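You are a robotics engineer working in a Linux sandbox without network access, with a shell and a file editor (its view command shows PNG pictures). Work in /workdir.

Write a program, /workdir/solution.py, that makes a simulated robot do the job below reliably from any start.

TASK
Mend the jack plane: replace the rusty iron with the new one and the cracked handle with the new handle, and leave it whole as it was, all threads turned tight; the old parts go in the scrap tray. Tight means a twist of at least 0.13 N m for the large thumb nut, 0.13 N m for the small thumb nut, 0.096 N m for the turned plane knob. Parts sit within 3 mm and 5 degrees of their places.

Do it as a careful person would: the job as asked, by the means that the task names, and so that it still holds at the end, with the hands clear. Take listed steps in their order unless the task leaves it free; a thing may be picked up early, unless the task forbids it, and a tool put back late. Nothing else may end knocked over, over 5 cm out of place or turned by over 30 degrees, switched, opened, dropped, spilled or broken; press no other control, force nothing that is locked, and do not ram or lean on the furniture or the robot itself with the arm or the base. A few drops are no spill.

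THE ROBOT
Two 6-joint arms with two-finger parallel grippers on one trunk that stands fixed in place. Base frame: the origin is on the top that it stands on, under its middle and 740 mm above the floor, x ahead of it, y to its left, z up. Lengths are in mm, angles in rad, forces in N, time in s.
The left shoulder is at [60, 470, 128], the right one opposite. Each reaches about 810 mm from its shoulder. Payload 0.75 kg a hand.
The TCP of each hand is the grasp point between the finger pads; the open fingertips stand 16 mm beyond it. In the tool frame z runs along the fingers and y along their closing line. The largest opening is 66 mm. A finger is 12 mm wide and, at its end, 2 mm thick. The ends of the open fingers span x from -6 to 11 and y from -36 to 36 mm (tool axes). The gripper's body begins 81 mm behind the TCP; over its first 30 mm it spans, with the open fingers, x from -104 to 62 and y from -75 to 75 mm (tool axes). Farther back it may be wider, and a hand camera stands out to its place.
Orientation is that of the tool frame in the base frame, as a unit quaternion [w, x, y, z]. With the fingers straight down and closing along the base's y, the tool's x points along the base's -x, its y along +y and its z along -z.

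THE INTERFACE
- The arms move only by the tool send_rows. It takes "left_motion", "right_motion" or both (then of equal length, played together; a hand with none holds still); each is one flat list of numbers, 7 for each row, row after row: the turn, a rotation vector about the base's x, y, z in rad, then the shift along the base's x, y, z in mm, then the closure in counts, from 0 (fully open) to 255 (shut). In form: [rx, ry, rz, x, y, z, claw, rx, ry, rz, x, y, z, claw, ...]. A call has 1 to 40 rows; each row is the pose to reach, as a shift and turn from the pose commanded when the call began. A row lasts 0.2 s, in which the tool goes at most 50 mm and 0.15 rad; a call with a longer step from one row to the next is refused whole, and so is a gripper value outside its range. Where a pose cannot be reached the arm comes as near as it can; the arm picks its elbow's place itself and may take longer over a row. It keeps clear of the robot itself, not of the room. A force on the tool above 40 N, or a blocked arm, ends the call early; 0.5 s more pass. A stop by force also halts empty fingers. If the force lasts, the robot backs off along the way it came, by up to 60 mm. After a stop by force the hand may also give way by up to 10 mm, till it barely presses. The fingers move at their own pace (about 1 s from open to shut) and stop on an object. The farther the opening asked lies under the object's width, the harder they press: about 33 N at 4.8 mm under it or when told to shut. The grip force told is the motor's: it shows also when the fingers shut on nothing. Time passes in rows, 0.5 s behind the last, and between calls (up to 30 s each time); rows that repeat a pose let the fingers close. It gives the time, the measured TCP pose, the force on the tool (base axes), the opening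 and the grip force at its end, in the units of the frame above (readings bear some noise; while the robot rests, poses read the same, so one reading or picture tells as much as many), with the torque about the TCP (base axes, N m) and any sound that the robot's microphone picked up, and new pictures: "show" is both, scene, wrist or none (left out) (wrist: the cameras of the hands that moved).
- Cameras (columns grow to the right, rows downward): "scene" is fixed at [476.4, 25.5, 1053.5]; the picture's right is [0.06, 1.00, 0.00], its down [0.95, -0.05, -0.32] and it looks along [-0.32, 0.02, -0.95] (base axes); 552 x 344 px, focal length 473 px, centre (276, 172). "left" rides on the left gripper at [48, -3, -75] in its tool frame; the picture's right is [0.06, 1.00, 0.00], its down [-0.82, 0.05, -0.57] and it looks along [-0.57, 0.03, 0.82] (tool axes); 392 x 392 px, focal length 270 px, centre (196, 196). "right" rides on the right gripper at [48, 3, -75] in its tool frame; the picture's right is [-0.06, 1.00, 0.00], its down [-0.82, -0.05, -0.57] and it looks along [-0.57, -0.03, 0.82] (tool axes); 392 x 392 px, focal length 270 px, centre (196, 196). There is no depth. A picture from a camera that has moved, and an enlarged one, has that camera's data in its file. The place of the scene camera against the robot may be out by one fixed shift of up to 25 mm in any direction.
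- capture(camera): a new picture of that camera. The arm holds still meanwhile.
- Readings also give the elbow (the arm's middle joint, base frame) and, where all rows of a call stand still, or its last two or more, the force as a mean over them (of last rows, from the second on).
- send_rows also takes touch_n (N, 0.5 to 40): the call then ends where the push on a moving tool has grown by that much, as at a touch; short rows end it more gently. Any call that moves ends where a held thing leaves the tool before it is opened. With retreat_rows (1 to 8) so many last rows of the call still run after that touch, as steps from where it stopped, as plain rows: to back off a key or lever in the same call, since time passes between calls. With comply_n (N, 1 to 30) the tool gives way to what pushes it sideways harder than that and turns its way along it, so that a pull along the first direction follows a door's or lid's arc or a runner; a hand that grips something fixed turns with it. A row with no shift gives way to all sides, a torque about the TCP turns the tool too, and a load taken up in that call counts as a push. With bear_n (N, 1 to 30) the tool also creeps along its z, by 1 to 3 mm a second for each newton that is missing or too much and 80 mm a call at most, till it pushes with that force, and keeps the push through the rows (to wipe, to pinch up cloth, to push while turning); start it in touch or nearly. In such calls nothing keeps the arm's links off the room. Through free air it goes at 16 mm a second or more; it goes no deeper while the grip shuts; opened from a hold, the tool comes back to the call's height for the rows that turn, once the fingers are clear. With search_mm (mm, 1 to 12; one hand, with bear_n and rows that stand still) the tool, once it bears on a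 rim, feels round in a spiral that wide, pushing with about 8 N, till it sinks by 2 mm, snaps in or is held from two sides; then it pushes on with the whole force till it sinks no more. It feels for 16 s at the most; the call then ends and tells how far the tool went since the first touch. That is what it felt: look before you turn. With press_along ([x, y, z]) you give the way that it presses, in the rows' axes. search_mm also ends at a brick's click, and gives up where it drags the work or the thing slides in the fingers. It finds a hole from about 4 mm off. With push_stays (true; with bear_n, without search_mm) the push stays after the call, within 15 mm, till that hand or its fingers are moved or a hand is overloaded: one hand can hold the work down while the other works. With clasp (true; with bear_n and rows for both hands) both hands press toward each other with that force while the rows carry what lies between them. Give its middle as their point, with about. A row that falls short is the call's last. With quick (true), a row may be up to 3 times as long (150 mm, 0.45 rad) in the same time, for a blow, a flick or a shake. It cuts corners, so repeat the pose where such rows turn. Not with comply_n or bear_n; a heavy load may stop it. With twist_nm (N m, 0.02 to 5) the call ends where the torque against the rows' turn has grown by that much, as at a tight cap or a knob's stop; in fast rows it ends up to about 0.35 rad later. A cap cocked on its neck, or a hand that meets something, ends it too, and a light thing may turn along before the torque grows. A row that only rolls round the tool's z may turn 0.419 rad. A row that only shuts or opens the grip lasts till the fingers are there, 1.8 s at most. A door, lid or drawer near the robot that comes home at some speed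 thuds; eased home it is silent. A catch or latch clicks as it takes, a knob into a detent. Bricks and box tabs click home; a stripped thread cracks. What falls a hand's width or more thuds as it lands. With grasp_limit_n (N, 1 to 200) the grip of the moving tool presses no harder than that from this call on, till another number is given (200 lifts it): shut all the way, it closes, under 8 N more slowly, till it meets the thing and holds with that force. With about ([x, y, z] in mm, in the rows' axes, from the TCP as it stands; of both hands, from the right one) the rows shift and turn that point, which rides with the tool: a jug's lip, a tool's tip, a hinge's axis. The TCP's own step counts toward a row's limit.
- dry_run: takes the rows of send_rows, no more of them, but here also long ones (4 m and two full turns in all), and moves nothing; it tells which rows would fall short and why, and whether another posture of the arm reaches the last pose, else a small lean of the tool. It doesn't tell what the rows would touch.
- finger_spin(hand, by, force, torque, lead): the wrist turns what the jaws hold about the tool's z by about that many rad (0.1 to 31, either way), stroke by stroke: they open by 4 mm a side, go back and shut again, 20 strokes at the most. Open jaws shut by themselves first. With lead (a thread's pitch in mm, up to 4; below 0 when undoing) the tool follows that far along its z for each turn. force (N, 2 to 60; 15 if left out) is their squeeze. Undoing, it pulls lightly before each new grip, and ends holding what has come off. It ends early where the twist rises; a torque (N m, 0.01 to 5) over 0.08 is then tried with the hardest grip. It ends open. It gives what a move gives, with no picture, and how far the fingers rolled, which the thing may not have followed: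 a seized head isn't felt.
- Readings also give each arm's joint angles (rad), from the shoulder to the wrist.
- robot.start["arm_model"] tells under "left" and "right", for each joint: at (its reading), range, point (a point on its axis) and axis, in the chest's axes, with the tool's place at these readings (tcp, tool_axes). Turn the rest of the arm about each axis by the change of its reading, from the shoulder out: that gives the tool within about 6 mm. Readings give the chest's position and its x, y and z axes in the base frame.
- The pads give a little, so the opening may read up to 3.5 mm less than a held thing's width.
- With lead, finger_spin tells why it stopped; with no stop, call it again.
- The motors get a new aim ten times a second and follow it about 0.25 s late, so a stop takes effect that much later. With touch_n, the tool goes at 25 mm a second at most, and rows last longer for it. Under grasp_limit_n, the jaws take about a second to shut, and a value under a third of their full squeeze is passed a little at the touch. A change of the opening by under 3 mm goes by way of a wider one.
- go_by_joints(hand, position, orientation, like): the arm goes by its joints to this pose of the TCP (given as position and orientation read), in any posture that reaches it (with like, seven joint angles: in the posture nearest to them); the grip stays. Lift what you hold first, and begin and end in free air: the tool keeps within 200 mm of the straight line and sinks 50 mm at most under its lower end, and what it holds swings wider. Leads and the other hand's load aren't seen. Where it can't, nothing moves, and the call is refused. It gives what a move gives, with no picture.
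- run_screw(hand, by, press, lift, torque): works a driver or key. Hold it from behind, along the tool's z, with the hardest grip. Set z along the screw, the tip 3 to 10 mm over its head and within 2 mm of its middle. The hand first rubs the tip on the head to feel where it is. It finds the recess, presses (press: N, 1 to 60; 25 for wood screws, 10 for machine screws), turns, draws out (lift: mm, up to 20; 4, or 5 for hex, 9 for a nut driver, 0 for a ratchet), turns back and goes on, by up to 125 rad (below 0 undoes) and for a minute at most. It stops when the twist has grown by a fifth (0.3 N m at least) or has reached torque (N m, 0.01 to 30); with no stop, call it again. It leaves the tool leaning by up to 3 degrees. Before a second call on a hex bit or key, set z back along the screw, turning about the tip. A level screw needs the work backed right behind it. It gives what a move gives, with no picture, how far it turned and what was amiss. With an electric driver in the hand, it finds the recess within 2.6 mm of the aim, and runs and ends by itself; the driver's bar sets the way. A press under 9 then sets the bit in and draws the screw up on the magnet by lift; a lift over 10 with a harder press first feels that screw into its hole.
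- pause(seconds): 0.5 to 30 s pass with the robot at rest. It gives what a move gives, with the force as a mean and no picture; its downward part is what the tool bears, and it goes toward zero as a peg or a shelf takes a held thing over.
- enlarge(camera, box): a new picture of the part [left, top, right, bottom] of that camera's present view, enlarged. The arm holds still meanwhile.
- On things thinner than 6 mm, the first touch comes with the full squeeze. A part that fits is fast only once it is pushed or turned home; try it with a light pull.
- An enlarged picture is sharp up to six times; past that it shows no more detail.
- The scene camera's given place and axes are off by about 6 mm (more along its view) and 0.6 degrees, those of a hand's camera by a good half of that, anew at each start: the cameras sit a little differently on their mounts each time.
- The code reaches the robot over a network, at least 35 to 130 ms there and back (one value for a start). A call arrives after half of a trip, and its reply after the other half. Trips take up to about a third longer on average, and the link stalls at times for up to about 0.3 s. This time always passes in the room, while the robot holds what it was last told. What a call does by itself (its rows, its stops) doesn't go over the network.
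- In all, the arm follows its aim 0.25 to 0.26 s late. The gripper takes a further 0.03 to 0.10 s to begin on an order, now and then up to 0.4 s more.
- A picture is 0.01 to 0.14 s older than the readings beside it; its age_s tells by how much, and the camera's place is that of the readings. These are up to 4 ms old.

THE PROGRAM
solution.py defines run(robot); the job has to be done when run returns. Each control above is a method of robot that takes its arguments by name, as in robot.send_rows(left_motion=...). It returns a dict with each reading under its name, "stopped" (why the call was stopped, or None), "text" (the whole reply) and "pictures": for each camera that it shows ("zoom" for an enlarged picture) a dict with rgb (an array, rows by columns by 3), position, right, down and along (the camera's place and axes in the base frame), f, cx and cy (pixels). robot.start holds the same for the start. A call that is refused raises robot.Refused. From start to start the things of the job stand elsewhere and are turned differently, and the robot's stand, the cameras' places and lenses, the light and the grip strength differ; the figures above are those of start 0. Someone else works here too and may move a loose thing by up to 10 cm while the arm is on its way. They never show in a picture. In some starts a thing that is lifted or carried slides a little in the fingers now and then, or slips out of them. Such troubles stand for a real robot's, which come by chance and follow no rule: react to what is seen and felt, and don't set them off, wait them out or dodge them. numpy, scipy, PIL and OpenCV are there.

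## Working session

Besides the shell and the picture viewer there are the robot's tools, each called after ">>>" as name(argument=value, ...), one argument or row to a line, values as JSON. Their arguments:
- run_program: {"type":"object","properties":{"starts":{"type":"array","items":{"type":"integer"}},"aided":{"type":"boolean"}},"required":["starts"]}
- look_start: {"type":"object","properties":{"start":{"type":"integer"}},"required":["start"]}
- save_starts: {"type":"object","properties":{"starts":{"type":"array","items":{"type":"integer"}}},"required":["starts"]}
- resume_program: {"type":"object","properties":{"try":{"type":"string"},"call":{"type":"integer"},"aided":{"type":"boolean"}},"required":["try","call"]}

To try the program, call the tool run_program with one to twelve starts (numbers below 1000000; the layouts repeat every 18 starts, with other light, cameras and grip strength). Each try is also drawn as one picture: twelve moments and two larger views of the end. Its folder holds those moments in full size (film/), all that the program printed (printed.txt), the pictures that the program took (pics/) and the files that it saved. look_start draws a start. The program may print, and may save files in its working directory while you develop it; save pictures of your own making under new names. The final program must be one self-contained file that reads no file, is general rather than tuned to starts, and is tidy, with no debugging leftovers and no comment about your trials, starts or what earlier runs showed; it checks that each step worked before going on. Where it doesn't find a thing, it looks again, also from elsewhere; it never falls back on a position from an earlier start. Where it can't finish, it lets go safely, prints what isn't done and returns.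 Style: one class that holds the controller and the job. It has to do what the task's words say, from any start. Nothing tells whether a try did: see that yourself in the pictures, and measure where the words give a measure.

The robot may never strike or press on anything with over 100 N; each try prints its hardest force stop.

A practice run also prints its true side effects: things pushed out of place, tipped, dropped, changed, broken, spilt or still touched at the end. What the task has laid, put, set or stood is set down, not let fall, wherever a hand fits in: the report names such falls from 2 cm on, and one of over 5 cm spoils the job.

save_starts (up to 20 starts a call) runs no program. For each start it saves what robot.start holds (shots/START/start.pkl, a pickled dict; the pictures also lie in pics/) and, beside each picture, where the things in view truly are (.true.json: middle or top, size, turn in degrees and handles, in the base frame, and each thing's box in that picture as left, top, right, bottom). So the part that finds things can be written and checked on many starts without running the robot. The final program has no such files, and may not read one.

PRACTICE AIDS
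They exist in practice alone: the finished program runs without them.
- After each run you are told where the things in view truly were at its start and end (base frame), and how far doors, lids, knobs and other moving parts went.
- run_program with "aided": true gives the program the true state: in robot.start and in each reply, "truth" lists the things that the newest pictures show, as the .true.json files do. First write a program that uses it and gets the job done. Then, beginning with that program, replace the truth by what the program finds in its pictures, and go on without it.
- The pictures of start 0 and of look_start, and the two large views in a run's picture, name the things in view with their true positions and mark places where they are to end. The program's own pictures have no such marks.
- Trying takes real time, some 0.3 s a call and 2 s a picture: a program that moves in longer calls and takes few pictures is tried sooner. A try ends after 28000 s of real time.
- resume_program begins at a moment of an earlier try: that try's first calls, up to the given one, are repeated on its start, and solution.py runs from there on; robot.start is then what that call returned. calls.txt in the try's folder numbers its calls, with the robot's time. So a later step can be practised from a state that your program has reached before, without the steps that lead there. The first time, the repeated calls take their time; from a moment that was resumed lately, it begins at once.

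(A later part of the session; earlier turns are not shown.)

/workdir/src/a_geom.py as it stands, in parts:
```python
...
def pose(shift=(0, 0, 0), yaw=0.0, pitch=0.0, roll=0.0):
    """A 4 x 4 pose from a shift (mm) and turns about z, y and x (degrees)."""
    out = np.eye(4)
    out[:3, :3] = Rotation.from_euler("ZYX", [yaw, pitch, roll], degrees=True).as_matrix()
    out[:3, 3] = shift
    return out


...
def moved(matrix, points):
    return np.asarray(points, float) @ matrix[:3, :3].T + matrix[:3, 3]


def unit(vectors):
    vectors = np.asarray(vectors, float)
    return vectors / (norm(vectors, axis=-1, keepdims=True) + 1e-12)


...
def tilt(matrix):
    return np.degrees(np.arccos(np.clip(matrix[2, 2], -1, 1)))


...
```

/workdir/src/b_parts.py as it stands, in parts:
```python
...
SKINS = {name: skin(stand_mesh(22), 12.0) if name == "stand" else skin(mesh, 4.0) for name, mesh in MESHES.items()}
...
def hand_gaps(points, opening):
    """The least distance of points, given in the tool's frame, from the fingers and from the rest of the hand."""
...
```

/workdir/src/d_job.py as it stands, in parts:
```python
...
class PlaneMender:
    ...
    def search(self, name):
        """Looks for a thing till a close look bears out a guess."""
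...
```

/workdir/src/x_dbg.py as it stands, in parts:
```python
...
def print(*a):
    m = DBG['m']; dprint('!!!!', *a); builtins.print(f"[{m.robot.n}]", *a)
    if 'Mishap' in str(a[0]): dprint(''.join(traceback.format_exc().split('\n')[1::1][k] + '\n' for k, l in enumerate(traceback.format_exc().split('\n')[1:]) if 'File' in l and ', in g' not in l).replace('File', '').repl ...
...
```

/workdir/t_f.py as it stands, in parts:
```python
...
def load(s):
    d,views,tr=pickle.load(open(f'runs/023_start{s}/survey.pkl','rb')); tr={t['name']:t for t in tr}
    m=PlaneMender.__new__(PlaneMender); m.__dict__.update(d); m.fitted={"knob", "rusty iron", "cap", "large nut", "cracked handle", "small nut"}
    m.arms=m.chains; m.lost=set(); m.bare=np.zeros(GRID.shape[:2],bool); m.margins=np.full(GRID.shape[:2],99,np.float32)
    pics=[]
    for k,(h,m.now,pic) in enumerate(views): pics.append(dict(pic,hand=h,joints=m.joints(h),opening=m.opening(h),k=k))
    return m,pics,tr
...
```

```bash
cd /workdir && cat > /tmp/k.py <<'E'
import sys,re; sys.path.insert(0,'/workdir')
from off import *
K=[]; free=[]
for h,a,b,t in pickle.load(open('/workdir/runs/039_start138/keep.pkl','rb')):
    x=re.search(r"short: row 9 \(row 9: the arm would meet the robot's body; short by (\S+) mm and (\S+) rad",t)
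    if x and float(x.group(2))<0.03: K.append(pose(unit((a-b)[:3,3])*float(x.group(1)))@b)
    elif 'short' not in t: free.append(b)
K=np.array(K); pts=SKINS['stand']['points']
if __name__=='__main__':
    print(len(K),len(free))
    G=np.array([hand_gaps(moved(inv(T),pts),40) for T in K]); 
    c=np.minimum(G[:,0],G[:,1]-4); print(np.percentile(c,[0,5,25,50,75,95,100]))
    for T,g in sorted(zip(K,G),key=lambda x:-min(x[1][0],x[1][1]-4))[:25]:
        p=moved(inv(T),(0,0,100)); print(T[:3,3].round(),round(180-tilt(T)),g.round(),'post at',p.round())
E
python3 /tmp/k.py
```

```text
251 6
[-17.18 -13.32  -5.02   0.14   7.82  16.05  22.03]
[94. 23. 34.] 30 [22. 52.] post at [  30. -113.  -11.]
[-19.  95.  14.] 45 [21. 26.] post at [-48. 114. -35.]
[-8. 94. 34.] 30 [20. 41.] post at [   6. -114.  -10.]
[ 86. -54.  14.] 45 [20. 25.] post at [  1. 126. -42.]
[95. 12. 35.] 15 [19. 27.] post at [  20. -108.  -38.]
[97. -4. 14.] 45 [19. 23.] post at [-25. 120. -42.]
[ 94. -17.  31.] 45 [18. 50.] post at [ 77.  88. -11.]
[47. 84. 31.] 45 [18. 43.] post at [ 87. -76. -23.]
[59. 95. 14.] 45 [17. 27.] post at [ 93. -86. -60.]
[78. 49. 14.] 45 [17. 43.] post at [ 76. -98. -21.]
[-24.  88.  59.] 55 [17. 25.] post at [-62. -79.  -4.]
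[-38.  82.  14.] 45 [16. 59.] post at [-33. 120.   3.]
[ 9. 94. 17.] 30 [16. 30.] post at [ 79. -89. -41.]
[-31. -86.  14.] 45 [16. 61.] post at [  -8. -125.    3.]
[ 85. -49.  31.] 45 [16. 25.] post at [  4. 114. -34.]
[34. 82. 17.] 30 [16. 36.] post at [ -55. -105.  -30.]
[-38. -83.  31.] 45 [16. 46.] post at [-71.  89. -10.]
[ 21. -87.  14.] 45 [16. 57.] post at [   7. -124.   -1.]
[98. 40. 31.] 45 [16. 23.] post at [-92.  70. -51.]
[ 89. -25.  14.] 45 [16. 59.] post at [ -5. 126.   1.]
[69. 50. 14.] 45 [15. 43.] post at [ -42. -113.  -14.]
[91. 16. 31.] 45 [15. 43.] post at [ 26. 111. -14.]
[90. 16. 14.] 45 [15. 42.] post at [-85.  89. -24.]
[ 69. -69.  35.] 15 [15. 19.] post at [ -8. 107. -47.]
[ 89. -14.  14.] 45 [15. 57.] post at [ -26. -121.    1.]
```

```bash
cd /workdir && ls && wc -l src/* && cat build.sh
```

```text
__pycache__
build.sh
crop.py
dev.py
ed.py
fing.pkl
hv.pkl
hv2.pkl
kin.py
lib.py
log.txt
mc.py
mkresume.py
mont.py
mount.pkl
off.py
pics
pl.sh
plot.py
runs
sf.pkl
shapes.py
shots
sim.py
solution.py
src
src_v1
src_v2
src_v3
start0
studies.py
t_a.py
t_b.py
t_d.py
t_dr.py
t_f.py
t_nf.py
t_nf2.py
t_nh.py
t_p.py
t_syn.py
t_t.py
t_tw.py
t_w.py
t_y.py
th.py
tr.py
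views0.pkl
    18 src/0_head.py
   287 src/a_geom.py
   296 src/b_parts.py
   177 src/c_find.py
   644 src/d_job.py
   600 src/e_work.py
    95 src/x_dbg.py
    17 src/x_drop.py
    21 src/x_exp1.py
    21 src/x_exp2.py
    22 src/x_exp3.py
    19 src/x_keep.py
    23 src/x_nuts.py
    20 src/x_probe.py
     3 src/x_state.py
  2263 total
#!/bin/bash
# build.sh [dev files...]: concatenates the sources; extra files are appended for development
cd /workdir; cat src/0_head.py src/a_geom.py src/b_parts.py $(ls src/c_find.py 2>/dev/null) src/d_job.py src/e_work.py "$@" > solution.py; python3 -m py_compile solution.py && wc -l solution.py
```

```bash
cd /workdir && cat src/d_job.py
```

```text
# --------------------------------------------------------------------------- the job
ARM_SPREAD = np.r_[[0.014] * 3, [0.05] * 3, [0.01] * 6, [0.005] * 3, [1.5] * 6]
ARM_DRIFT = np.r_[[0.002] * 3, [0.004] * 3, np.zeros(15)]
REACH_DRIFT = np.r_[np.zeros(18), 1, 1, 2.5]
STILL = np.array([0.6, 0.6, 0.8, 1.2, 1.2, 4]) / 1000
TURNS, PITCH = 6.0, 1.0
FAINT = {"tray": 0.1, "cracked handle": 0.18}
OUTLOOKS = ((300, 410, 90), (270, 120, 80), (180, 210, -150), (290, 120, -150), (290, 330, 180))
DETOURS = ((0, 0), (50, 0), (0, 70), (-50, 0), (100, 0), (60, 150))
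SHOULDERS = {"left": (60, 470), "right": (60, -470)}
PARKED = {"left": gripping((310, 430, 300)), "right": gripping((310, -430, 300))}


class PlaneMender:
    """Moves the arms, keeps track of the things and of the arms' errors, and does the job."""

    def __init__(self, robot):
        self.robot, self.now = robot, robot.start
        self.arms = {hand: arm_of(robot.start["arm_model"][hand], robot.start["chest position"]) for hand in HANDS}
        self.aims = {hand: self.joints(hand) for hand in HANDS}
        self.leads = {hand: np.zeros((2, 6)) for hand in HANDS}
        self.claws, self.widths = dict.fromkeys(HANDS, 0.0), {}
        self.grips = {name: [grip for grip in part["grips"] if passes(name, grip[0])] for name, part in PARTS.items()}
        self.mounts = {hand: inv(forward(self.arms[hand], self.joints(hand))[0])
                       @ camera_pose(robot.start["pictures"][hand]) for hand in HANDS}
        self.errors = {hand: np.zeros(21) for hand in HANDS}
        self.looked = dict(self.aims)
        self.slots = {name: 42 + 6 * k + np.arange(6) for k, name in enumerate(MESHES)}
        self.slots.update(left=np.arange(21), right=21 + np.arange(21))
        self.spread = np.diag(np.r_[ARM_SPREAD, ARM_SPREAD, np.zeros(6 * len(MESHES))] ** 2)
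        self.places = {"stand": pose()}
        self.fitted = {"knob", "rusty iron", "cap", "large nut", "cracked handle", "small nut"}
        self.held, self.lost, self.failures = {}, set(), Counter()
        self.pictures, self.bare = [], np.zeros(GRID.shape[:2], bool)
        self.margins = np.full(GRID.shape[:2], 99.0, np.float32)
        self.adrift = dict.fromkeys(HANDS, True)
        self.busy = None
        self.turns = {"large nut": 0.0, "small nut": 0.0, "knob": 0.0}

    # ----------------------------------------------------------------------- readings
    def joints(self, hand):
        """The joint angles, refined by the finer reading of the tool's place."""
        joints = self.arms[hand]["signs"] * np.array(self.now[hand + "_joint angles"])[self.arms[hand]["used"]]
        tool, slopes = forward(self.arms[hand], joints)
        miss = self.now[hand + "_position"] - tool[:3, 3]
        return joints + slopes[3:].T @ np.linalg.solve(slopes[3:] @ slopes[3:].T + 2e4 * np.eye(3), miss)

    def tool(self, hand, joints=None):
        return bent(self.arms[hand], self.joints(hand) if joints is None else joints, self.errors[hand])[0]

    def opening(self, hand):
        return self.now[hand + "_gripper_width"]

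    def force(self, hand):
        return norm(self.now[hand + "_contact_force"])

    def solve(self, hand, goal, near=None, give=0):
        return backward(self.arms[hand], goal, self.errors[hand], near, give)

    def reach(self, hand, goal, near=None):
        joints = self.solve(hand, goal, near, 1)
        if joints is None:
            raise RuntimeError(f"the {hand} arm cannot reach its goal")
        return joints

    def dipped(self, hand, joints, depth):
        """The joint angles after the shoulder alone has lowered the tool by so much."""
        return joints - np.eye(6)[1] * depth / forward(self.arms[hand], joints)[1][5, 1]

    def place_of(self, name):
        for hand, (held, grip) in self.held.items():
            if held == name:
                return self.tool(hand) @ grip
        return self.places["plane"] @ PARTS[name]["seat"] if name in self.fitted else self.places[name]

    # ----------------------------------------------------------------------- moving
    def edges(self, hand, joints):
        """The aims at which the joints come to rest at these angles, on their way down and on their way up."""
        edges = joints + friction(self.arms[hand], joints) + self.leads[hand]
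        if hand in self.held:
            name, grip = self.held[hand]
            tool, slopes = forward(self.arms[hand], joints)
            weight = np.array([0, 0, PARTS[name]["weight"]])
            edges += np.r_[np.cross(tool[:3, :3] @ grip[:3, 3], weight), weight] @ slopes / STIFFNESS
        return edges

    def send(self, hand, aims, **options):
        """Sends aims for the joints as rows of the tool; tells whether they ran on without the twist asked for."""
        for batch in (aims[k:k + 40] for k in range(0, len(aims), 40)):
            origin = forward(self.arms[hand], self.aims[hand])[0]
            rows = [np.r_[gap(origin, forward(self.arms[hand], aim)[0]), self.claws[hand]] for aim in batch]
            self.now = self.robot.send_rows(**{hand + "_motion": np.ravel(rows).tolist()}, **options)
            self.aims[hand] = batch[-1]
            stop = self.now["stopped"] or "out of reach" in self.now["text"] and "fell short of its way"
            if stop:
                self.aims[hand], self.adrift[hand] = self.joints(hand), True
                if "twist_nm" in options and "torque grew" in stop:
                    return False
                raise RuntimeError(f"the {hand} arm {stop}")
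        return True

    def play(self, hand, path, pace=40.0, relax=True, **options):
        """Takes the joints through the path, each led by as much as its friction needs, and then eases the lead."""
        last, aims = self.joints(hand), [self.aims[hand]]
        for joints in path:
            down, up = self.edges(hand, joints)
            moving = abs(joints - last) > STILL
            aim = np.where(moving, np.where(joints > last, up, down), aims[-1])
            last = np.where(moving, joints, last)
            sweep = forward(self.arms[hand], (aim + aims[-1]) / 2)[1] @ (aim - aims[-1])
            count = int(np.ceil(max(norm(sweep[3:]) / pace, norm(sweep[:3]) * 340 / pace, 0.5)))
            aims.extend(np.linspace(aims[-1], aim, count + 1)[1:])
        aims += aims[-1:] * 2 + [self.edges(hand, last).mean(axis=0) if relax else aims[-1]]
        self.send(hand, aims[1:], **options)

    def line(self, hand, start, goal, spacing):
        """The joint angles along the straight way from the start angles to the goal, or None."""
        origin = self.tool(hand, start)
        way, path = gap(origin, goal), [start]
        for share in np.linspace(0, 1, 2 + int(max(norm(way[3:]), 340 * norm(way[:3])) / spacing))[1:]:
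            between = nudge(np.r_[share * way[:3], 0, 0, 0]) @ origin
            between[:3, 3] = origin[:3, 3] + share * way[3:]
            path.append(self.solve(hand, between, path[-1], 1))
            if path[-1] is None or abs(path[-1] - path[-2]).max() > 1:
                return None
        return path[1:]

    def glide(self, hand, goal, pace=15.0, **options):
        path = self.line(hand, self.joints(hand), goal, 0.8 * pace)
        if path is None:
            raise RuntimeError(f"the {hand} arm cannot reach its goal")
        self.play(hand, path, pace, **options)

    def settle(self, hand, goal, tolerance=0.6, point=(0, 0, FINGERTIP), tries=7):
        """Trims the tool's pose in free air with the fewest joints that will do, and learns their friction.

        The tolerance holds sideways for that point of the tool's frame. Tells whether it was met."""
        scale = 1 / np.r_[np.radians([0.9, 0.9, 1.0]), 1, 1, 2.5] / tolerance
        for attempt in range(tries + 1):
            joints, tool = self.joints(hand), self.tool(hand)
            miss = scale * gap(tool @ pose(point), goal @ pose(point))
            if max(norm(miss[:3]), norm(miss[3:5]), abs(miss[5])) < 1:
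                return True
            if attempt == tries or self.force(hand) > 15:
                return False
            slopes = forward(self.arms[hand], joints)[1]
            slopes[3:] += np.cross(slopes[:3].T, tool[:3, :3] @ point).T
            step = quietest_step(slopes * scale[:, None], miss)
            self.play(hand, [joints + step], 25)
            short = np.clip(joints + step - self.joints(hand), -0.006, 0.006)
            self.leads[hand] = np.clip(self.leads[hand] + 0.5 * short * [step < -STILL, step > STILL], -0.02, 0.02)

    def anchor(self, hand):
        """Makes the robot's own aim, which a stop leaves unknown, agree with the one kept here."""
        self.aims[hand], self.adrift[hand] = self.edges(hand, self.joints(hand)).mean(axis=0), False
        tool = forward(self.arms[hand], self.aims[hand])[0]
        x, y, z, w = Rotation.from_matrix(tool[:3, :3]).as_quat().tolist()
        self.now = self.robot.go_by_joints(hand=hand, position=tool[:3, 3].tolist(), orientation=[w, x, y, z],
                                           like=self.now[hand + "_joint angles"])

    def ease(self, hand):
        """Lets the arm stay where it has got to, so that it no longer presses."""
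        self.send(hand, [self.edges(hand, self.joints(hand)).mean(axis=0)] * 2)

    def set_opening(self, hand, width, **options):
        self.claws[hand] = float(np.clip(255 * (1 - width / OPEN), 0, 255))
        self.send(hand, [self.aims[hand]], **options)

    # ----------------------------------------------------------------------- keeping clear
    def obstacles(self, without=()):
        names = [name for name in (*self.places, *(self.fitted if "plane" in self.places else ())) if name not in without]
        return np.concatenate([moved(self.place_of(name), SKINS[name]["points"]) for name in names])

    def clearance(self, tool, opening, points, load=None):
        """The room that the hand and its load have among the points and over the bench."""
        points = moved(inv(tool), points[norm(points - tool[:3, 3] + 70 * tool[:3, 2], axis=1) < 240])
        fingers, body = hand_gaps(points, opening)
        corners = moved(tool, HAND_CORNERS)
        room = min(fingers, body - 4, corners[:, 2].min(), 560 - abs(corners[:, 1]).max())
        if load is not None:
            shape = SKINS[load[0]]["points"]
            room = min(room, box_gap(moved(inv(load[1]), points), shape.min(axis=0), shape.max(axis=0)),
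                       moved(tool @ load[1], shape)[:, 2].min())
        return room

    def margin(self, points):
        """How far points lie inside the bench's mat, seen from above."""
        return sampled(self.margins, ((points[..., :2] - GRID[0, 0]) / CELL)[..., ::-1])

    def trespass(self, tool):
        """How far the hand reaches into what may stand beyond the mat and lean away from it, such as the leaflet."""
        corners = moved(tool, HAND_CORNERS)
        return np.max((15 - self.margin(corners) - corners[:, 2] / 2.2) * (corners[:, 2] < 300), initial=0)

    def travel(self, hand, goal):
        """Brings the tool to the goal by the lowest way that keeps clear of everything, and a load over the mat."""
        if self.busy not in (None, hand):
            self.park(self.busy)
        self.busy = hand
        start, end = self.joints(hand), self.reach(hand, goal)
        points, load = self.obstacles(), self.held.get(hand)

        def room(joints):
            return self.clearance(self.tool(hand, joints), self.opening(hand), points, load)

        def stray(joints):
            tool = self.tool(hand, joints)
            return self.trespass(tool), max(70 - self.margin(tool[None, :3, 3])[0], 0) / 2 if load else 0

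        def raised(joints, height):
            tool = self.tool(hand, joints)
            for rise in np.linspace(max(height - tool[2, 3], 0), 0, 5):
                way = self.line(hand, joints, pose((0, 0, rise)) @ tool, 30) if rise > 5 else []
                if way is not None:
                    return [joints] + way

        wanted, ways = min(25, room(start) - 2, room(end) - 2), []
        allowed = np.maximum(stray(start), stray(end)) + 5
        low = load or norm((goal - self.tool(hand))[:2, 3]) < 40
        for height, (ahead, aside) in product((0, 150, 190, 230, 270) if low else (150, 190, 230, 270, 100), DETOURS):
            up, down = raised(start, height), raised(end, height)[::-1]
            middle = (up[-1] + down[0]) / 2
            via = pose((ahead, aside * np.sign(SHOULDERS[hand][1]), 0)) @ self.tool(hand, middle)
            via[2, 3] = max(via[2, 3], height)
            middle = self.solve(hand, via, middle)
            if middle is not None and abs(2 * middle - up[-1] - down[0]).max() < 2:
                count = 2 + int(abs(up[-1] - down[0]).max() / 0.16)
                across = [*np.linspace(up[-1], middle, count)[1:], *np.linspace(middle, down[0], count)[1:]]
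                least = min(map(room, up + across + down))
                beyond = np.maximum(np.max(list(map(stray, across)), axis=0) - allowed, 0).sum()
                if least >= min(wanted, 6):
                    ways.append((min(least - wanted, 0) - beyond - 15 * (height == 100), up[1:], across, down[1:]))
                if ways and ways[-1][0] == 0:
                    break
        if not ways:
            raise RuntimeError(f"the {hand} arm has no clear way")
        _, up, across, down = max(ways, key=first)
        self.leads[hand] *= 0.8
        self.play(hand, up + up[-1:] + across + down, 30 if load else 40)

    def park(self, hand):
        self.travel(hand, PARKED[hand])
        self.busy = None

    def roll(self, hand, angle, rate=0.36, **options):
        """Turns only the last joint to that angle; tells whether it got there without the twist asked for."""
        turn = np.r_[0, 0, 0, 0, 0, angle - self.aims[hand][5]]
        aims = list(np.linspace(self.aims[hand], self.aims[hand] + turn, 2 + int(abs(turn[5]) / rate))[1:])
        return self.send(hand, aims + aims[-1:] * 2, **options)

    # ----------------------------------------------------------------------- seeing
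    def photo(self, hand):
        """A picture from a hand's camera, with the state of that arm."""
        self.send(hand, [self.aims[hand]], show="wrist")
        return dict(self.now["pictures"][hand], hand=hand, joints=self.joints(hand), opening=self.opening(hand))

    def camera(self, picture):
        return self.tool(picture["hand"], picture["joints"]) @ self.mounts[picture["hand"]]

    def calibrate(self, hand):
        """Finds the hand camera's true seat from the outlines of the fingers; tells whether that worked."""
        shots = []
        for width in (20, 42, OPEN):
            self.set_opening(hand, width)
            shots.append((self.photo(hand), self.opening(hand)))
        mount, share = fit_mount(shots, self.mounts[hand])
        if share > 0.8:
            self.mounts[hand] = mount
        return share > 0.8

    def assume(self, name, place, degrees, mm):
< truncated lines 274-390 >
...of(off)))
        return mm < 2.8 * leniency and degrees < 4 * leniency

    # ----------------------------------------------------------------------- finding
    def viewpoints(self, hand, point, height):
        """Poses of the tool, so high over the bench, from which its camera sees the point; the easiest first."""
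        points, poses = self.obstacles(), []
        for yaw, back in product(range(0, 360, 30), (0.0, 0.25, 0.5)):
            tool = pose((*point[:2], 0), yaw) @ gripping((-back * height, 0, height))
            joints = self.solve(hand, tool)
            if joints is not None and self.clearance(tool, OPEN, points, self.held.get(hand)) > 30:
                cost = 4 * abs(back - 0.22) + abs(joints - self.joints(hand)).max() / 3
                poses.append((cost + self.strain(hand, tool, OPEN, points, 0), tool))
        return [tool for _, tool in sorted(poses, key=first)]

    def nearest_hand(self, name):
        return min(self.held or HANDS, key=lambda hand: norm(self.place_of(name)[:2, 3] - SHOULDERS[hand]))

    def views(self, hand, point, heights):
        """Pictures of a point on the bench from these heights, each from another side."""
        used = []
        if hand not in self.held:
            self.set_opening(hand, OPEN)
        for height in heights:
            tools = self.viewpoints(hand, point, height)
            tools.sort(key=lambda tool: any(norm(turn_of(inv(tool) @ other)) < 1 for other in used))
            if tools:
                used.append(tools[0])
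                self.travel(hand, tools[0])
                yield self.photo(hand)

    def overview(self):
        """Pictures that together show the whole bench, from one hand and then the other."""
        for hand in sorted(HANDS, key=lambda hand: hand != self.busy):
            side = np.sign(SHOULDERS[hand][1])
            if hand not in self.held:
                self.set_opening(hand, OPEN)
            for x, y, yaw in OUTLOOKS:
                self.travel(hand, gripping((x, side * y, 300), side * yaw))
                yield self.photo(hand)

    def candidates(self, name, pictures):
        """Where a thing may be, going by these pictures: places with their pictures, the likeliest first."""
        yaws = np.arange(0, 360, 30 if "nut" in name else 12 if name in PARTS else 6)
        rests = [(rest, self.whole(name)) for rest in resting(name)]
        if name == "new iron":
            rests.append((ON_REST, joined(MESHES[name], MESHES["rest"])))
        if "handle" in name:
            rests += [(pose((0, 0, 11), roll=roll), MESHES[name]) for roll in (65, -65)]
        elif name in PARTS:
            rests += [(pose((0, 0, height)) @ rests[0][0], MESHES[name]) for height in (20, 40)]
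        guesses, found = [], []
        for picture in pictures:
            camera, evidence = self.camera(picture), self.evidence(picture, name)
            for rest, mesh in rests:
                guesses += [(score, place @ rest, picture, evidence, mesh)
                            for score, place in sightings(picture, camera, evidence, placed(mesh, rest), yaws)]
            if name in PARTS and "plane" in self.places and len(pictures) == 1:
                guesses.append((1, self.places["plane"] @ PARTS[name]["seat"], picture, evidence, MESHES[name]))
        guesses = [guess for guess in guesses if self.margin(guess[1][None, :3, 3]) > -55]
        for _, place, picture, evidence, mesh in sorted(guesses, key=first, reverse=True)[:16]:
            camera, spread = self.camera(picture), own_spread(place, 7 if name in PARTS else 3, 5)
            view, share, _ = best_fit(picture, mesh, inv(camera) @ place, spread, self.cover(picture, name), 6)
            found.append((share * likeness(picture, evidence, placed(mesh, view)), camera @ view, picture))
        return [find[1:] for find in sorted(found, key=first, reverse=True) if find[0] > 0.35]

    def refit(self, name, place, pictures, degrees, scatter):
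        """Lays a part on the edges of pictures in turn; gives its place, and its view and share of edges in each."""
        spread, fits = own_spread(place, degrees, 3), []
        for picture in 2 * pictures:
            camera, spread = self.camera(picture), spread + own_spread(place, scatter / 2, scatter)
            view, share, spread = best_fit(picture, MESHES[name], inv(camera) @ place, spread, self.cover(picture, name))
            place = camera @ view
            fits.append((view, share))
        return place, *zip(*fits[len(pictures):])

    def tumbled(self, name, pictures, allowed, rivals=()):
        """Where in the allowed part of the grid a part in any posture may be, going by pictures from several sides.

        Gives places with their clearest pictures, the likeliest first. Places given as rivals compete with a lead."""
        tone, views, found = SKINS[name]["paint"][0], [], []
        for picture in pictures:
            layer = np.minimum(self.evidence(picture, name)[tone], 2 * picture["tones"][tone] - 1).astype(np.float32)
            views.append((picture, self.camera(picture), layer * ~silhouette(picture, self.cover(picture, None), 2)))
        surface = {key: values[::1 + len(values) // 250] for key, values in SKINS[name].items()}
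        for rank, place in enumerate((*rivals, *tumbles(views, surface, allowed))):
            place, _, shares = self.refit(name, place, pictures, 5, 0.7)
            score = sum(shares) + 3 * coverage(views, surface, place[None])[0] + 0.15 * (rank < len(rivals))
            found.append((score, place, pictures[np.argmax(shares)]))
        return [find[1:] for find in sorted(found, key=first, reverse=True) if find[0] > 1.5]

    def enlarged(self, picture, name):
        """The part of the newest picture that shows a nut, enlarged."""
        middle = pixels(picture, moved(inv(self.camera(picture)) @ self.places[name], DISC[:3, 3]))
        middle = np.clip(middle, 33, np.subtract(picture["rgb"].shape[1::-1], 33)).round().astype(int)
        zoom = self.robot.enlarge(camera=picture["hand"], box=[*(middle - 33).tolist(), *(middle + 33).tolist()])
        return dict(zoom["pictures"]["zoom"], **{key: picture[key] for key in ("hand", "joints", "opening")})

    def poise(self, name, zooms):
        """The place of a loose nut in the posture that suits its enlarged pictures best."""
        middle, halves = pose((self.places[name] @ DISC)[:3, 3]), list(map(halved, zooms))

        def fit(place):
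            place, views, shares = self.refit(name, place, halves, 10, 1.5)
            return np.mean(shares) + 0.2 * np.mean(list(map(ribbing, zooms, views))), place

        fits = sorted((fit(middle @ pose(yaw=yaw, pitch=pitch) @ inv(DISC))
                       for pitch, count in ((0, 1), (30, 6), (60, 10), (90, 12), (120, 10), (150, 6), (180, 1))
                       for yaw in np.arange(count) * 360 / count), key=first, reverse=True)[:3]
        fits += [fit(place @ DISC @ pose(roll=180) @ inv(DISC)) for _, place in fits]
        place = max(fits, key=first)[1] @ DISC
        return usual(name, pose((middle - place)[:3, 3]) @ place @ inv(DISC))

    def adopt(self, name, place, picture):
        """Takes a sighting as a thing's place; tells whether the picture bears it out."""
        if name in PARTS and "plane" in self.places and self.seated(name, place, 1.6):
            self.assume(name, self.places["plane"] @ PARTS[name]["seat"], 0.7, (1, 1, 0.7 + 2 * (name in self.turns)))
        elif name in PARTS:
            self.assume(name, usual(name, place), 8, 15)
        else:
            self.assume(name, levelled(name, place), (0.1, 0.1, 4), (25, 25, 0.2))
        return self.confirm(name, picture, 12)

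    def study(self, hand, name):
        """Looks at a thing closely from several sides, and settles which way round it lies; tells if it is there."""
        pictures, zooms = [], []
        for picture in self.views(hand, self.places[name][:3, 3], np.add((200, 170, 150), 70 * (hand in self.held))):
            if not self.confirm(name, picture, 12):
                return False
            pictures.append(picture)
            if "nut" in name and not self.on_bolt(name):
                zooms.append(self.enlarged(picture, name))
        place = other = self.places[name]
        if name == "new iron" and sum(map(self.bevel, pictures)) < -0.08:
            other = place @ pose(yaw=180)
        elif zooms:
            other = self.poise(name, zooms)
        elif "waist" in PARTS.get(name, ()) and len(pictures) > 1:
            finds = self.tumbled(name, pictures, norm(GRID - place[:2, 3], axis=2) < 70, [place])
            other = finds[0][0] if finds else place
        if zooms or norm(turn_of(inv(place) @ other)) > 0.3:
            self.assume(name, other, 2, 4)
            pictures = [picture for picture in pictures if self.confirm(name, picture, 4)]
        if pictures and name in PARTS:
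            self.classify(name, pictures[-1])
        return bool(pictures)

    def bevel(self, picture):
        """How much darker the new iron looks where its bevel should be than at its other end."""
        points = [(x, y, 2) for x in (-55.5, -46, 46, 55.5) for y in range(-16, 17, 4)]
        places = pixels(picture, moved(inv(self.camera(picture)) @ self.places["new iron"], points))
        shades = np.log(sampled(picture["rgb"].mean(axis=2), places) + 4).reshape(4, -1).mean(axis=1)
        return shades @ (-1, 1, -1, 1)

    def classify(self, name, picture):
        """Notes what a part rests on, where that is its seat, the bench, the tray or the iron's rest."""
        place = self.places[name]
        if name in self.turns and self.on_bolt(name) and self.height(name) < PARTS[name]["entry"]:
            self.turns[name] = np.clip(self.height(name) / PITCH, 0, TURNS)
        elif not self.seated(name, place):
            floors = (4,) if self.in_tray(name) else (0, 12) if name == "new iron" else (0,)
            flat = min((levelled(name, place, floor) for floor in floors), key=lambda flat: abs((flat - place)[2, 3]))
            alone = self.rooms(name, [flat], 1)[0] > 4
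            if abs((flat - place)[2, 3]) < 5 + 3 * alone and posture(name, place)[1] < 4 + 11 * alone:
                self.assume(name, flat, (0.2, 0.2, 2), (3, 3, 0.3))
                self.confirm(name, picture, 4)
            elif (sunk := -moved(place, MESHES[name]["a"])[:, 2].min()) > 1:
                self.assume(name, pose((0, 0, sunk)) @ place, 2, (3, 3, 1))
                self.confirm(name, picture, 4)
            if name == "new iron" and abs((ON_REST - place)[2, 3]) < 5 and "rest" not in self.places:
                self.assume("rest", self.places[name], 0, 0)
            return
        self.fitted.add(name)
        del self.places[name]

    def guesses(self, name, last):
        """Places that a thing may have, with their pictures: round its last place first, then all over the bench."""
        rounds = [(self.overview(), True)]
        if last is not None:
            nearby = self.views(self.nearest_hand(name), last[:3, 3], (280, 240, 260, 220))
            rounds.insert(0, (nearby, norm(GRID - last[:2, 3], axis=2) < 180))
        for shots, allowed in rounds:
            pictures = []
            for picture in shots:
                pictures.append(picture)
                yield from self.candidates(name, [picture])[:1]
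            if name in PARTS and len(pictures) > 1:
                yield from self.tumbled(name, pictures, allowed & (self.margins > 0))[:2]

    def search(self, name):
        """Looks for a thing till a close look bears out a guess."""
        last = self.places.get(name)
        self.lost.add(name)
        for place, picture in self.guesses(name, last):
            if name == "new iron" and last is not None and abs(heading(inv(last) @ place)) > 90:
                place = place @ pose(yaw=180)
            try:
                if self.adopt(name, place, picture) and self.study(self.nearest_hand(name), name):
                    return self.lost.discard(name)
            finally:
                if name in self.lost and last is not None:
                    self.places[name] = last
        raise RuntimeError(f"the {name} is not to be found")

    def sight(self, name):
        """Looks for a thing in the pictures of the whole bench."""
        if any(self.adopt(name, *candidate) for candidate in self.candidates(name, self.pictures)[:3]):
            for picture in sorted(self.pictures, key=lambda picture: -self.shows(picture, name)):
                if self.shows(picture, name) > 0.6:
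                    self.confirm(name, picture, 8)
        else:
            self.places.pop(name, None)

    def chart(self):
        """Maps how far each point of the grid lies inside the bench's mat, and if an elbow has a wall behind it."""
        leaning = [name for name, place in self.places.items() if posture(name, place)[1] > 5]
        self.bare |= cKDTree(self.obstacles(leaning)[:, :2]).query(GRID, distance_upper_bound=30)[0] < 30
        for picture in self.pictures:
            mat = from_above(picture, self.camera(picture), self.evidence(picture)[MAT] > 0) > 0.5
            self.bare |= cv2.morphologyEx(np.uint8(mat), cv2.MORPH_OPEN, np.ones((6, 6))) > 0
        inside, outside = (cv2.distanceTransform(np.uint8(side), cv2.DIST_L2, 5) for side in (self.bare, ~self.bare))
        self.margins = CELL * (inside - outside)
        for picture in self.pictures[::len(OUTLOOKS)]:
            if picture["tones"][PALE][len(picture["rgb"]) // 2:].mean() < 0.15:
                self.arms[picture["hand"]]["elbow room"] = 150

    def prepare(self, hand):
        """Brings a hand to its place of waiting and finds its camera's seat."""
        self.play(hand, np.linspace(self.joints(hand), self.solve(hand, PARKED[hand]), 8)[1:])
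        self.anchor(hand)
        for yaw in (0, 40, -40, 170):
            if yaw:
                self.travel(hand, PARKED[hand] @ pose(yaw=yaw))
            if self.calibrate(hand):
                return
        raise RuntimeError(f"the {hand} camera does not make out the fingers")

    def locate(self, *names):
        """Finds things in the pictures of the whole bench and then looks at each of them closely."""
        self.pictures = self.pictures or list(self.overview())
        for name in names:
            self.sight(name)
        self.chart()
        for name in sorted(names, key=lambda name: name not in self.places):
            hands = sorted(HANDS, key=lambda hand: hand != self.busy) if name == "plane" else [None]
            if name not in self.places or not all(self.study(hand or self.nearest_hand(name), name) for hand in hands):
                self.search(name)
        self.chart()

    def survey(self):
        """Finds the plane, the tray and the new handle, and learns the arms' errors from them."""
        for hand in HANDS:
            self.prepare(hand)
        self.pictures = []
        self.locate("plane", "tray", "new handle")
```

```bash
cd /workdir && sed -n 272,392p src/d_job.py
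```

```text
    def assume(self, name, place, degrees, mm):
        """Starts afresh with a loose thing at a place, unsure by so much about the base's axes."""
        slots = self.slots[name]
        self.places[name] = place
        self.fitted.discard(name)
        self.spread[slots, :] = self.spread[:, slots] = 0
        self.spread[np.ix_(slots, slots)] = own_spread(place, degrees, mm)

    def whole(self, name, without=None):
        """A thing's mesh with the parts that are fitted to it."""
        parts = sorted(self.fitted - {without}) if name == "plane" else []
        return joined(MESHES[name], *[placed(MESHES[part], pose((0, 0, self.slack(part))) @ PARTS[part]["seat"])
                                      for part in parts])

    def slack(self, name):
        """How far a nut has been run up its bolt."""
        return PITCH * np.clip(self.turns.get(name, 0), 0, TURNS)

    def cover(self, picture, name):
        """What may hide a thing in a picture, in the camera's frame: the fingers, the load and tall things."""
        hand, camera = picture["hand"], self.camera(picture)
        meshes = [placed(finger_mesh(picture["opening"]), inv(self.mounts[hand]))]
        if hand in self.held and self.held[hand][0] != name:
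            meshes.append(placed(MESHES[self.held[hand][0]], inv(self.mounts[hand]) @ self.held[hand][1]))
        if name in self.places:
            meshes += [placed(self.whole(other), inv(camera) @ place) for other, place in self.places.items()
                       if other not in (name, "tray", "rest") and norm((place - self.places[name])[:2, 3]) < 170]
        return joined(*meshes)

    def confirm(self, name, picture, starts=1, leniency=0.0):
        """Fits a thing near its known place in a picture and corrects it and the arm; tells if it is there."""
        hand, joints = picture["hand"], picture["joints"]
        slots, change = np.r_[self.slots[hand], self.slots[name]], abs(joints - self.looked[hand])
        self.spread[self.slots[hand], self.slots[hand]] += (ARM_DRIFT ** 2 * min(1, 0.02 + change.max())
                                                            + REACH_DRIFT ** 2 * min(1, change[:3].max()))
        self.looked[hand] = joints

        def view_with(step):
            tool = bent(self.arms[hand], joints, self.errors[hand] + step[:21])[0]
            return inv(tool @ self.mounts[hand]) @ self.places[name] @ nudge(step[21:])

        centre = view_with(np.zeros(27))
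        slopes = np.transpose([step_of(inv(centre) @ view_with(step)) for step in np.eye(27) * 1e-4]) / 1e-4
        spread = slopes @ self.spread[np.ix_(slots, slots)] @ slopes.T + camera_spread(centre, 0.06, 0.2)
        view, share, left = best_fit(picture, self.whole(name), centre, spread, self.cover(picture, name), starts)
        if share < 0.68 - FAINT.get(name, 0) - leniency:
            return False
        gain = self.spread[:, slots] @ slopes.T @ inv(spread)
        step = gain @ step_of(inv(centre) @ view)
        self.spread -= gain @ (spread - left) @ gain.T
        for side in HANDS:
            self.errors[side] = self.errors[side] + step[self.slots[side]]
        for thing in self.places:
            self.places[thing] = self.places[thing] @ nudge(step[self.slots[thing]])
        return True

    def shows(self, picture, name):
        """The share of a thing that lies in a picture and not behind the fingers."""
        points = moved(inv(self.camera(picture)) @ self.places[name], SKINS[name]["points"][::9])
        return np.mean(within(picture, pixels(picture, points)) & ~hidden(points, self.cover(picture, None)))

    def evidence(self, picture, name=None):
        """What each pixel says for or against each tone; nothing where the hand or another thing explains it."""
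        camera = self.camera(picture)
        blind = silhouette(picture, self.cover(picture, None), 4)
        if "tones" not in picture:
            picture["tones"] = tone_maps(picture, camera, blind)
        tones = picture["tones"]
        for other in self.places.keys() - {name}:
            mesh = placed(self.whole(other), inv(camera) @ self.places[other])
            for tone in set(mesh["paint"]):
                alike = tones[tone] + (tone in (PLAIN, DARK)) * tones[GREY] - (other == "tray") * tones[ASH] > 0.2
                blind = blind | silhouette(picture, mesh, 4, tone) & alike
        return {tone: (2 * suits - 1) * ~blind for tone, suits in tones.items()}

    def look(self, hand, name):
        """Takes a picture, checks the hand's load in it and corrects the place of a thing that may have been nudged."""
        picture, slots = self.photo(hand), self.slots[name]
        if hand in self.held:
            self.inspect(picture)
        self.spread[np.ix_(slots, slots)] += own_spread(self.places[name], (0, 0, 0.23), (0.7, 0.7, 0))
        if not self.confirm(name, picture) and not self.confirm(name, picture, 15, 0.07):
            self.lost.add(name)
            raise RuntimeError(f"the {name} is not where it was")
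        return picture

    def holds(self, hand):
        return abs(self.opening(hand) - self.widths[hand]) < 3.5

    def inspect(self, picture):
        """Measures how the load sits in the fingers."""
        hand = picture["hand"]
        (name, grip), mount = self.held[hand], self.mounts[hand]
        cover = self.cover(picture, name)
        if not self.holds(hand):
            raise RuntimeError(f"the {name} has left the fingers")
        degrees, mm = ((0.3, 0.3, 0.1), (0.1, 0.1, 1.5)) if name in self.turns else ((0.7, 2, 0.7), (1.2, 0.3, 1.2))
        for starts, slack in ((1, 1), (20, 4)):
            spread = camera_spread(grip, slack * np.array(degrees), slack * np.array(mm))
            view, share, _ = best_fit(picture, MESHES[name], inv(mount) @ grip, spread, cover, starts)
            if share > 0.72 - FAINT.get(name, 0):
                break
        if share < 0.5 - FAINT.get(name, 0):
            raise RuntimeError(f"the {name} is not seen in the fingers")
        self.held[hand] = name, mount @ view

    def gauge(self, name, picture):
        """Where a part on the plane is seen to be, or None."""
        plane = inv(self.camera(picture)) @ self.places["plane"]
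        cover = joined(self.cover(picture, None), placed(self.whole("plane", name), plane))
        spread = np.diag(np.r_[np.radians([2, 2, 3]), 1, 1, 3] ** 2)
        view, share, _ = best_fit(picture, MESHES[name], plane @ PARTS[name]["seat"], spread, cover, 6)
        return self.camera(picture) @ view if share > 0.65 else None

    def seated(self, name, place, leniency=1.0):
        """Whether a part at that place sits on its seat."""
        off = inv(self.places["plane"] @ PARTS[name]["seat"]) @ place
        mm, degrees = norm(off[:3, 3]), tilt(off) if name in self.turns else np.degrees(norm(turn_of(off)))
        return mm < 2.8 * leniency and degrees < 4 * leniency
```

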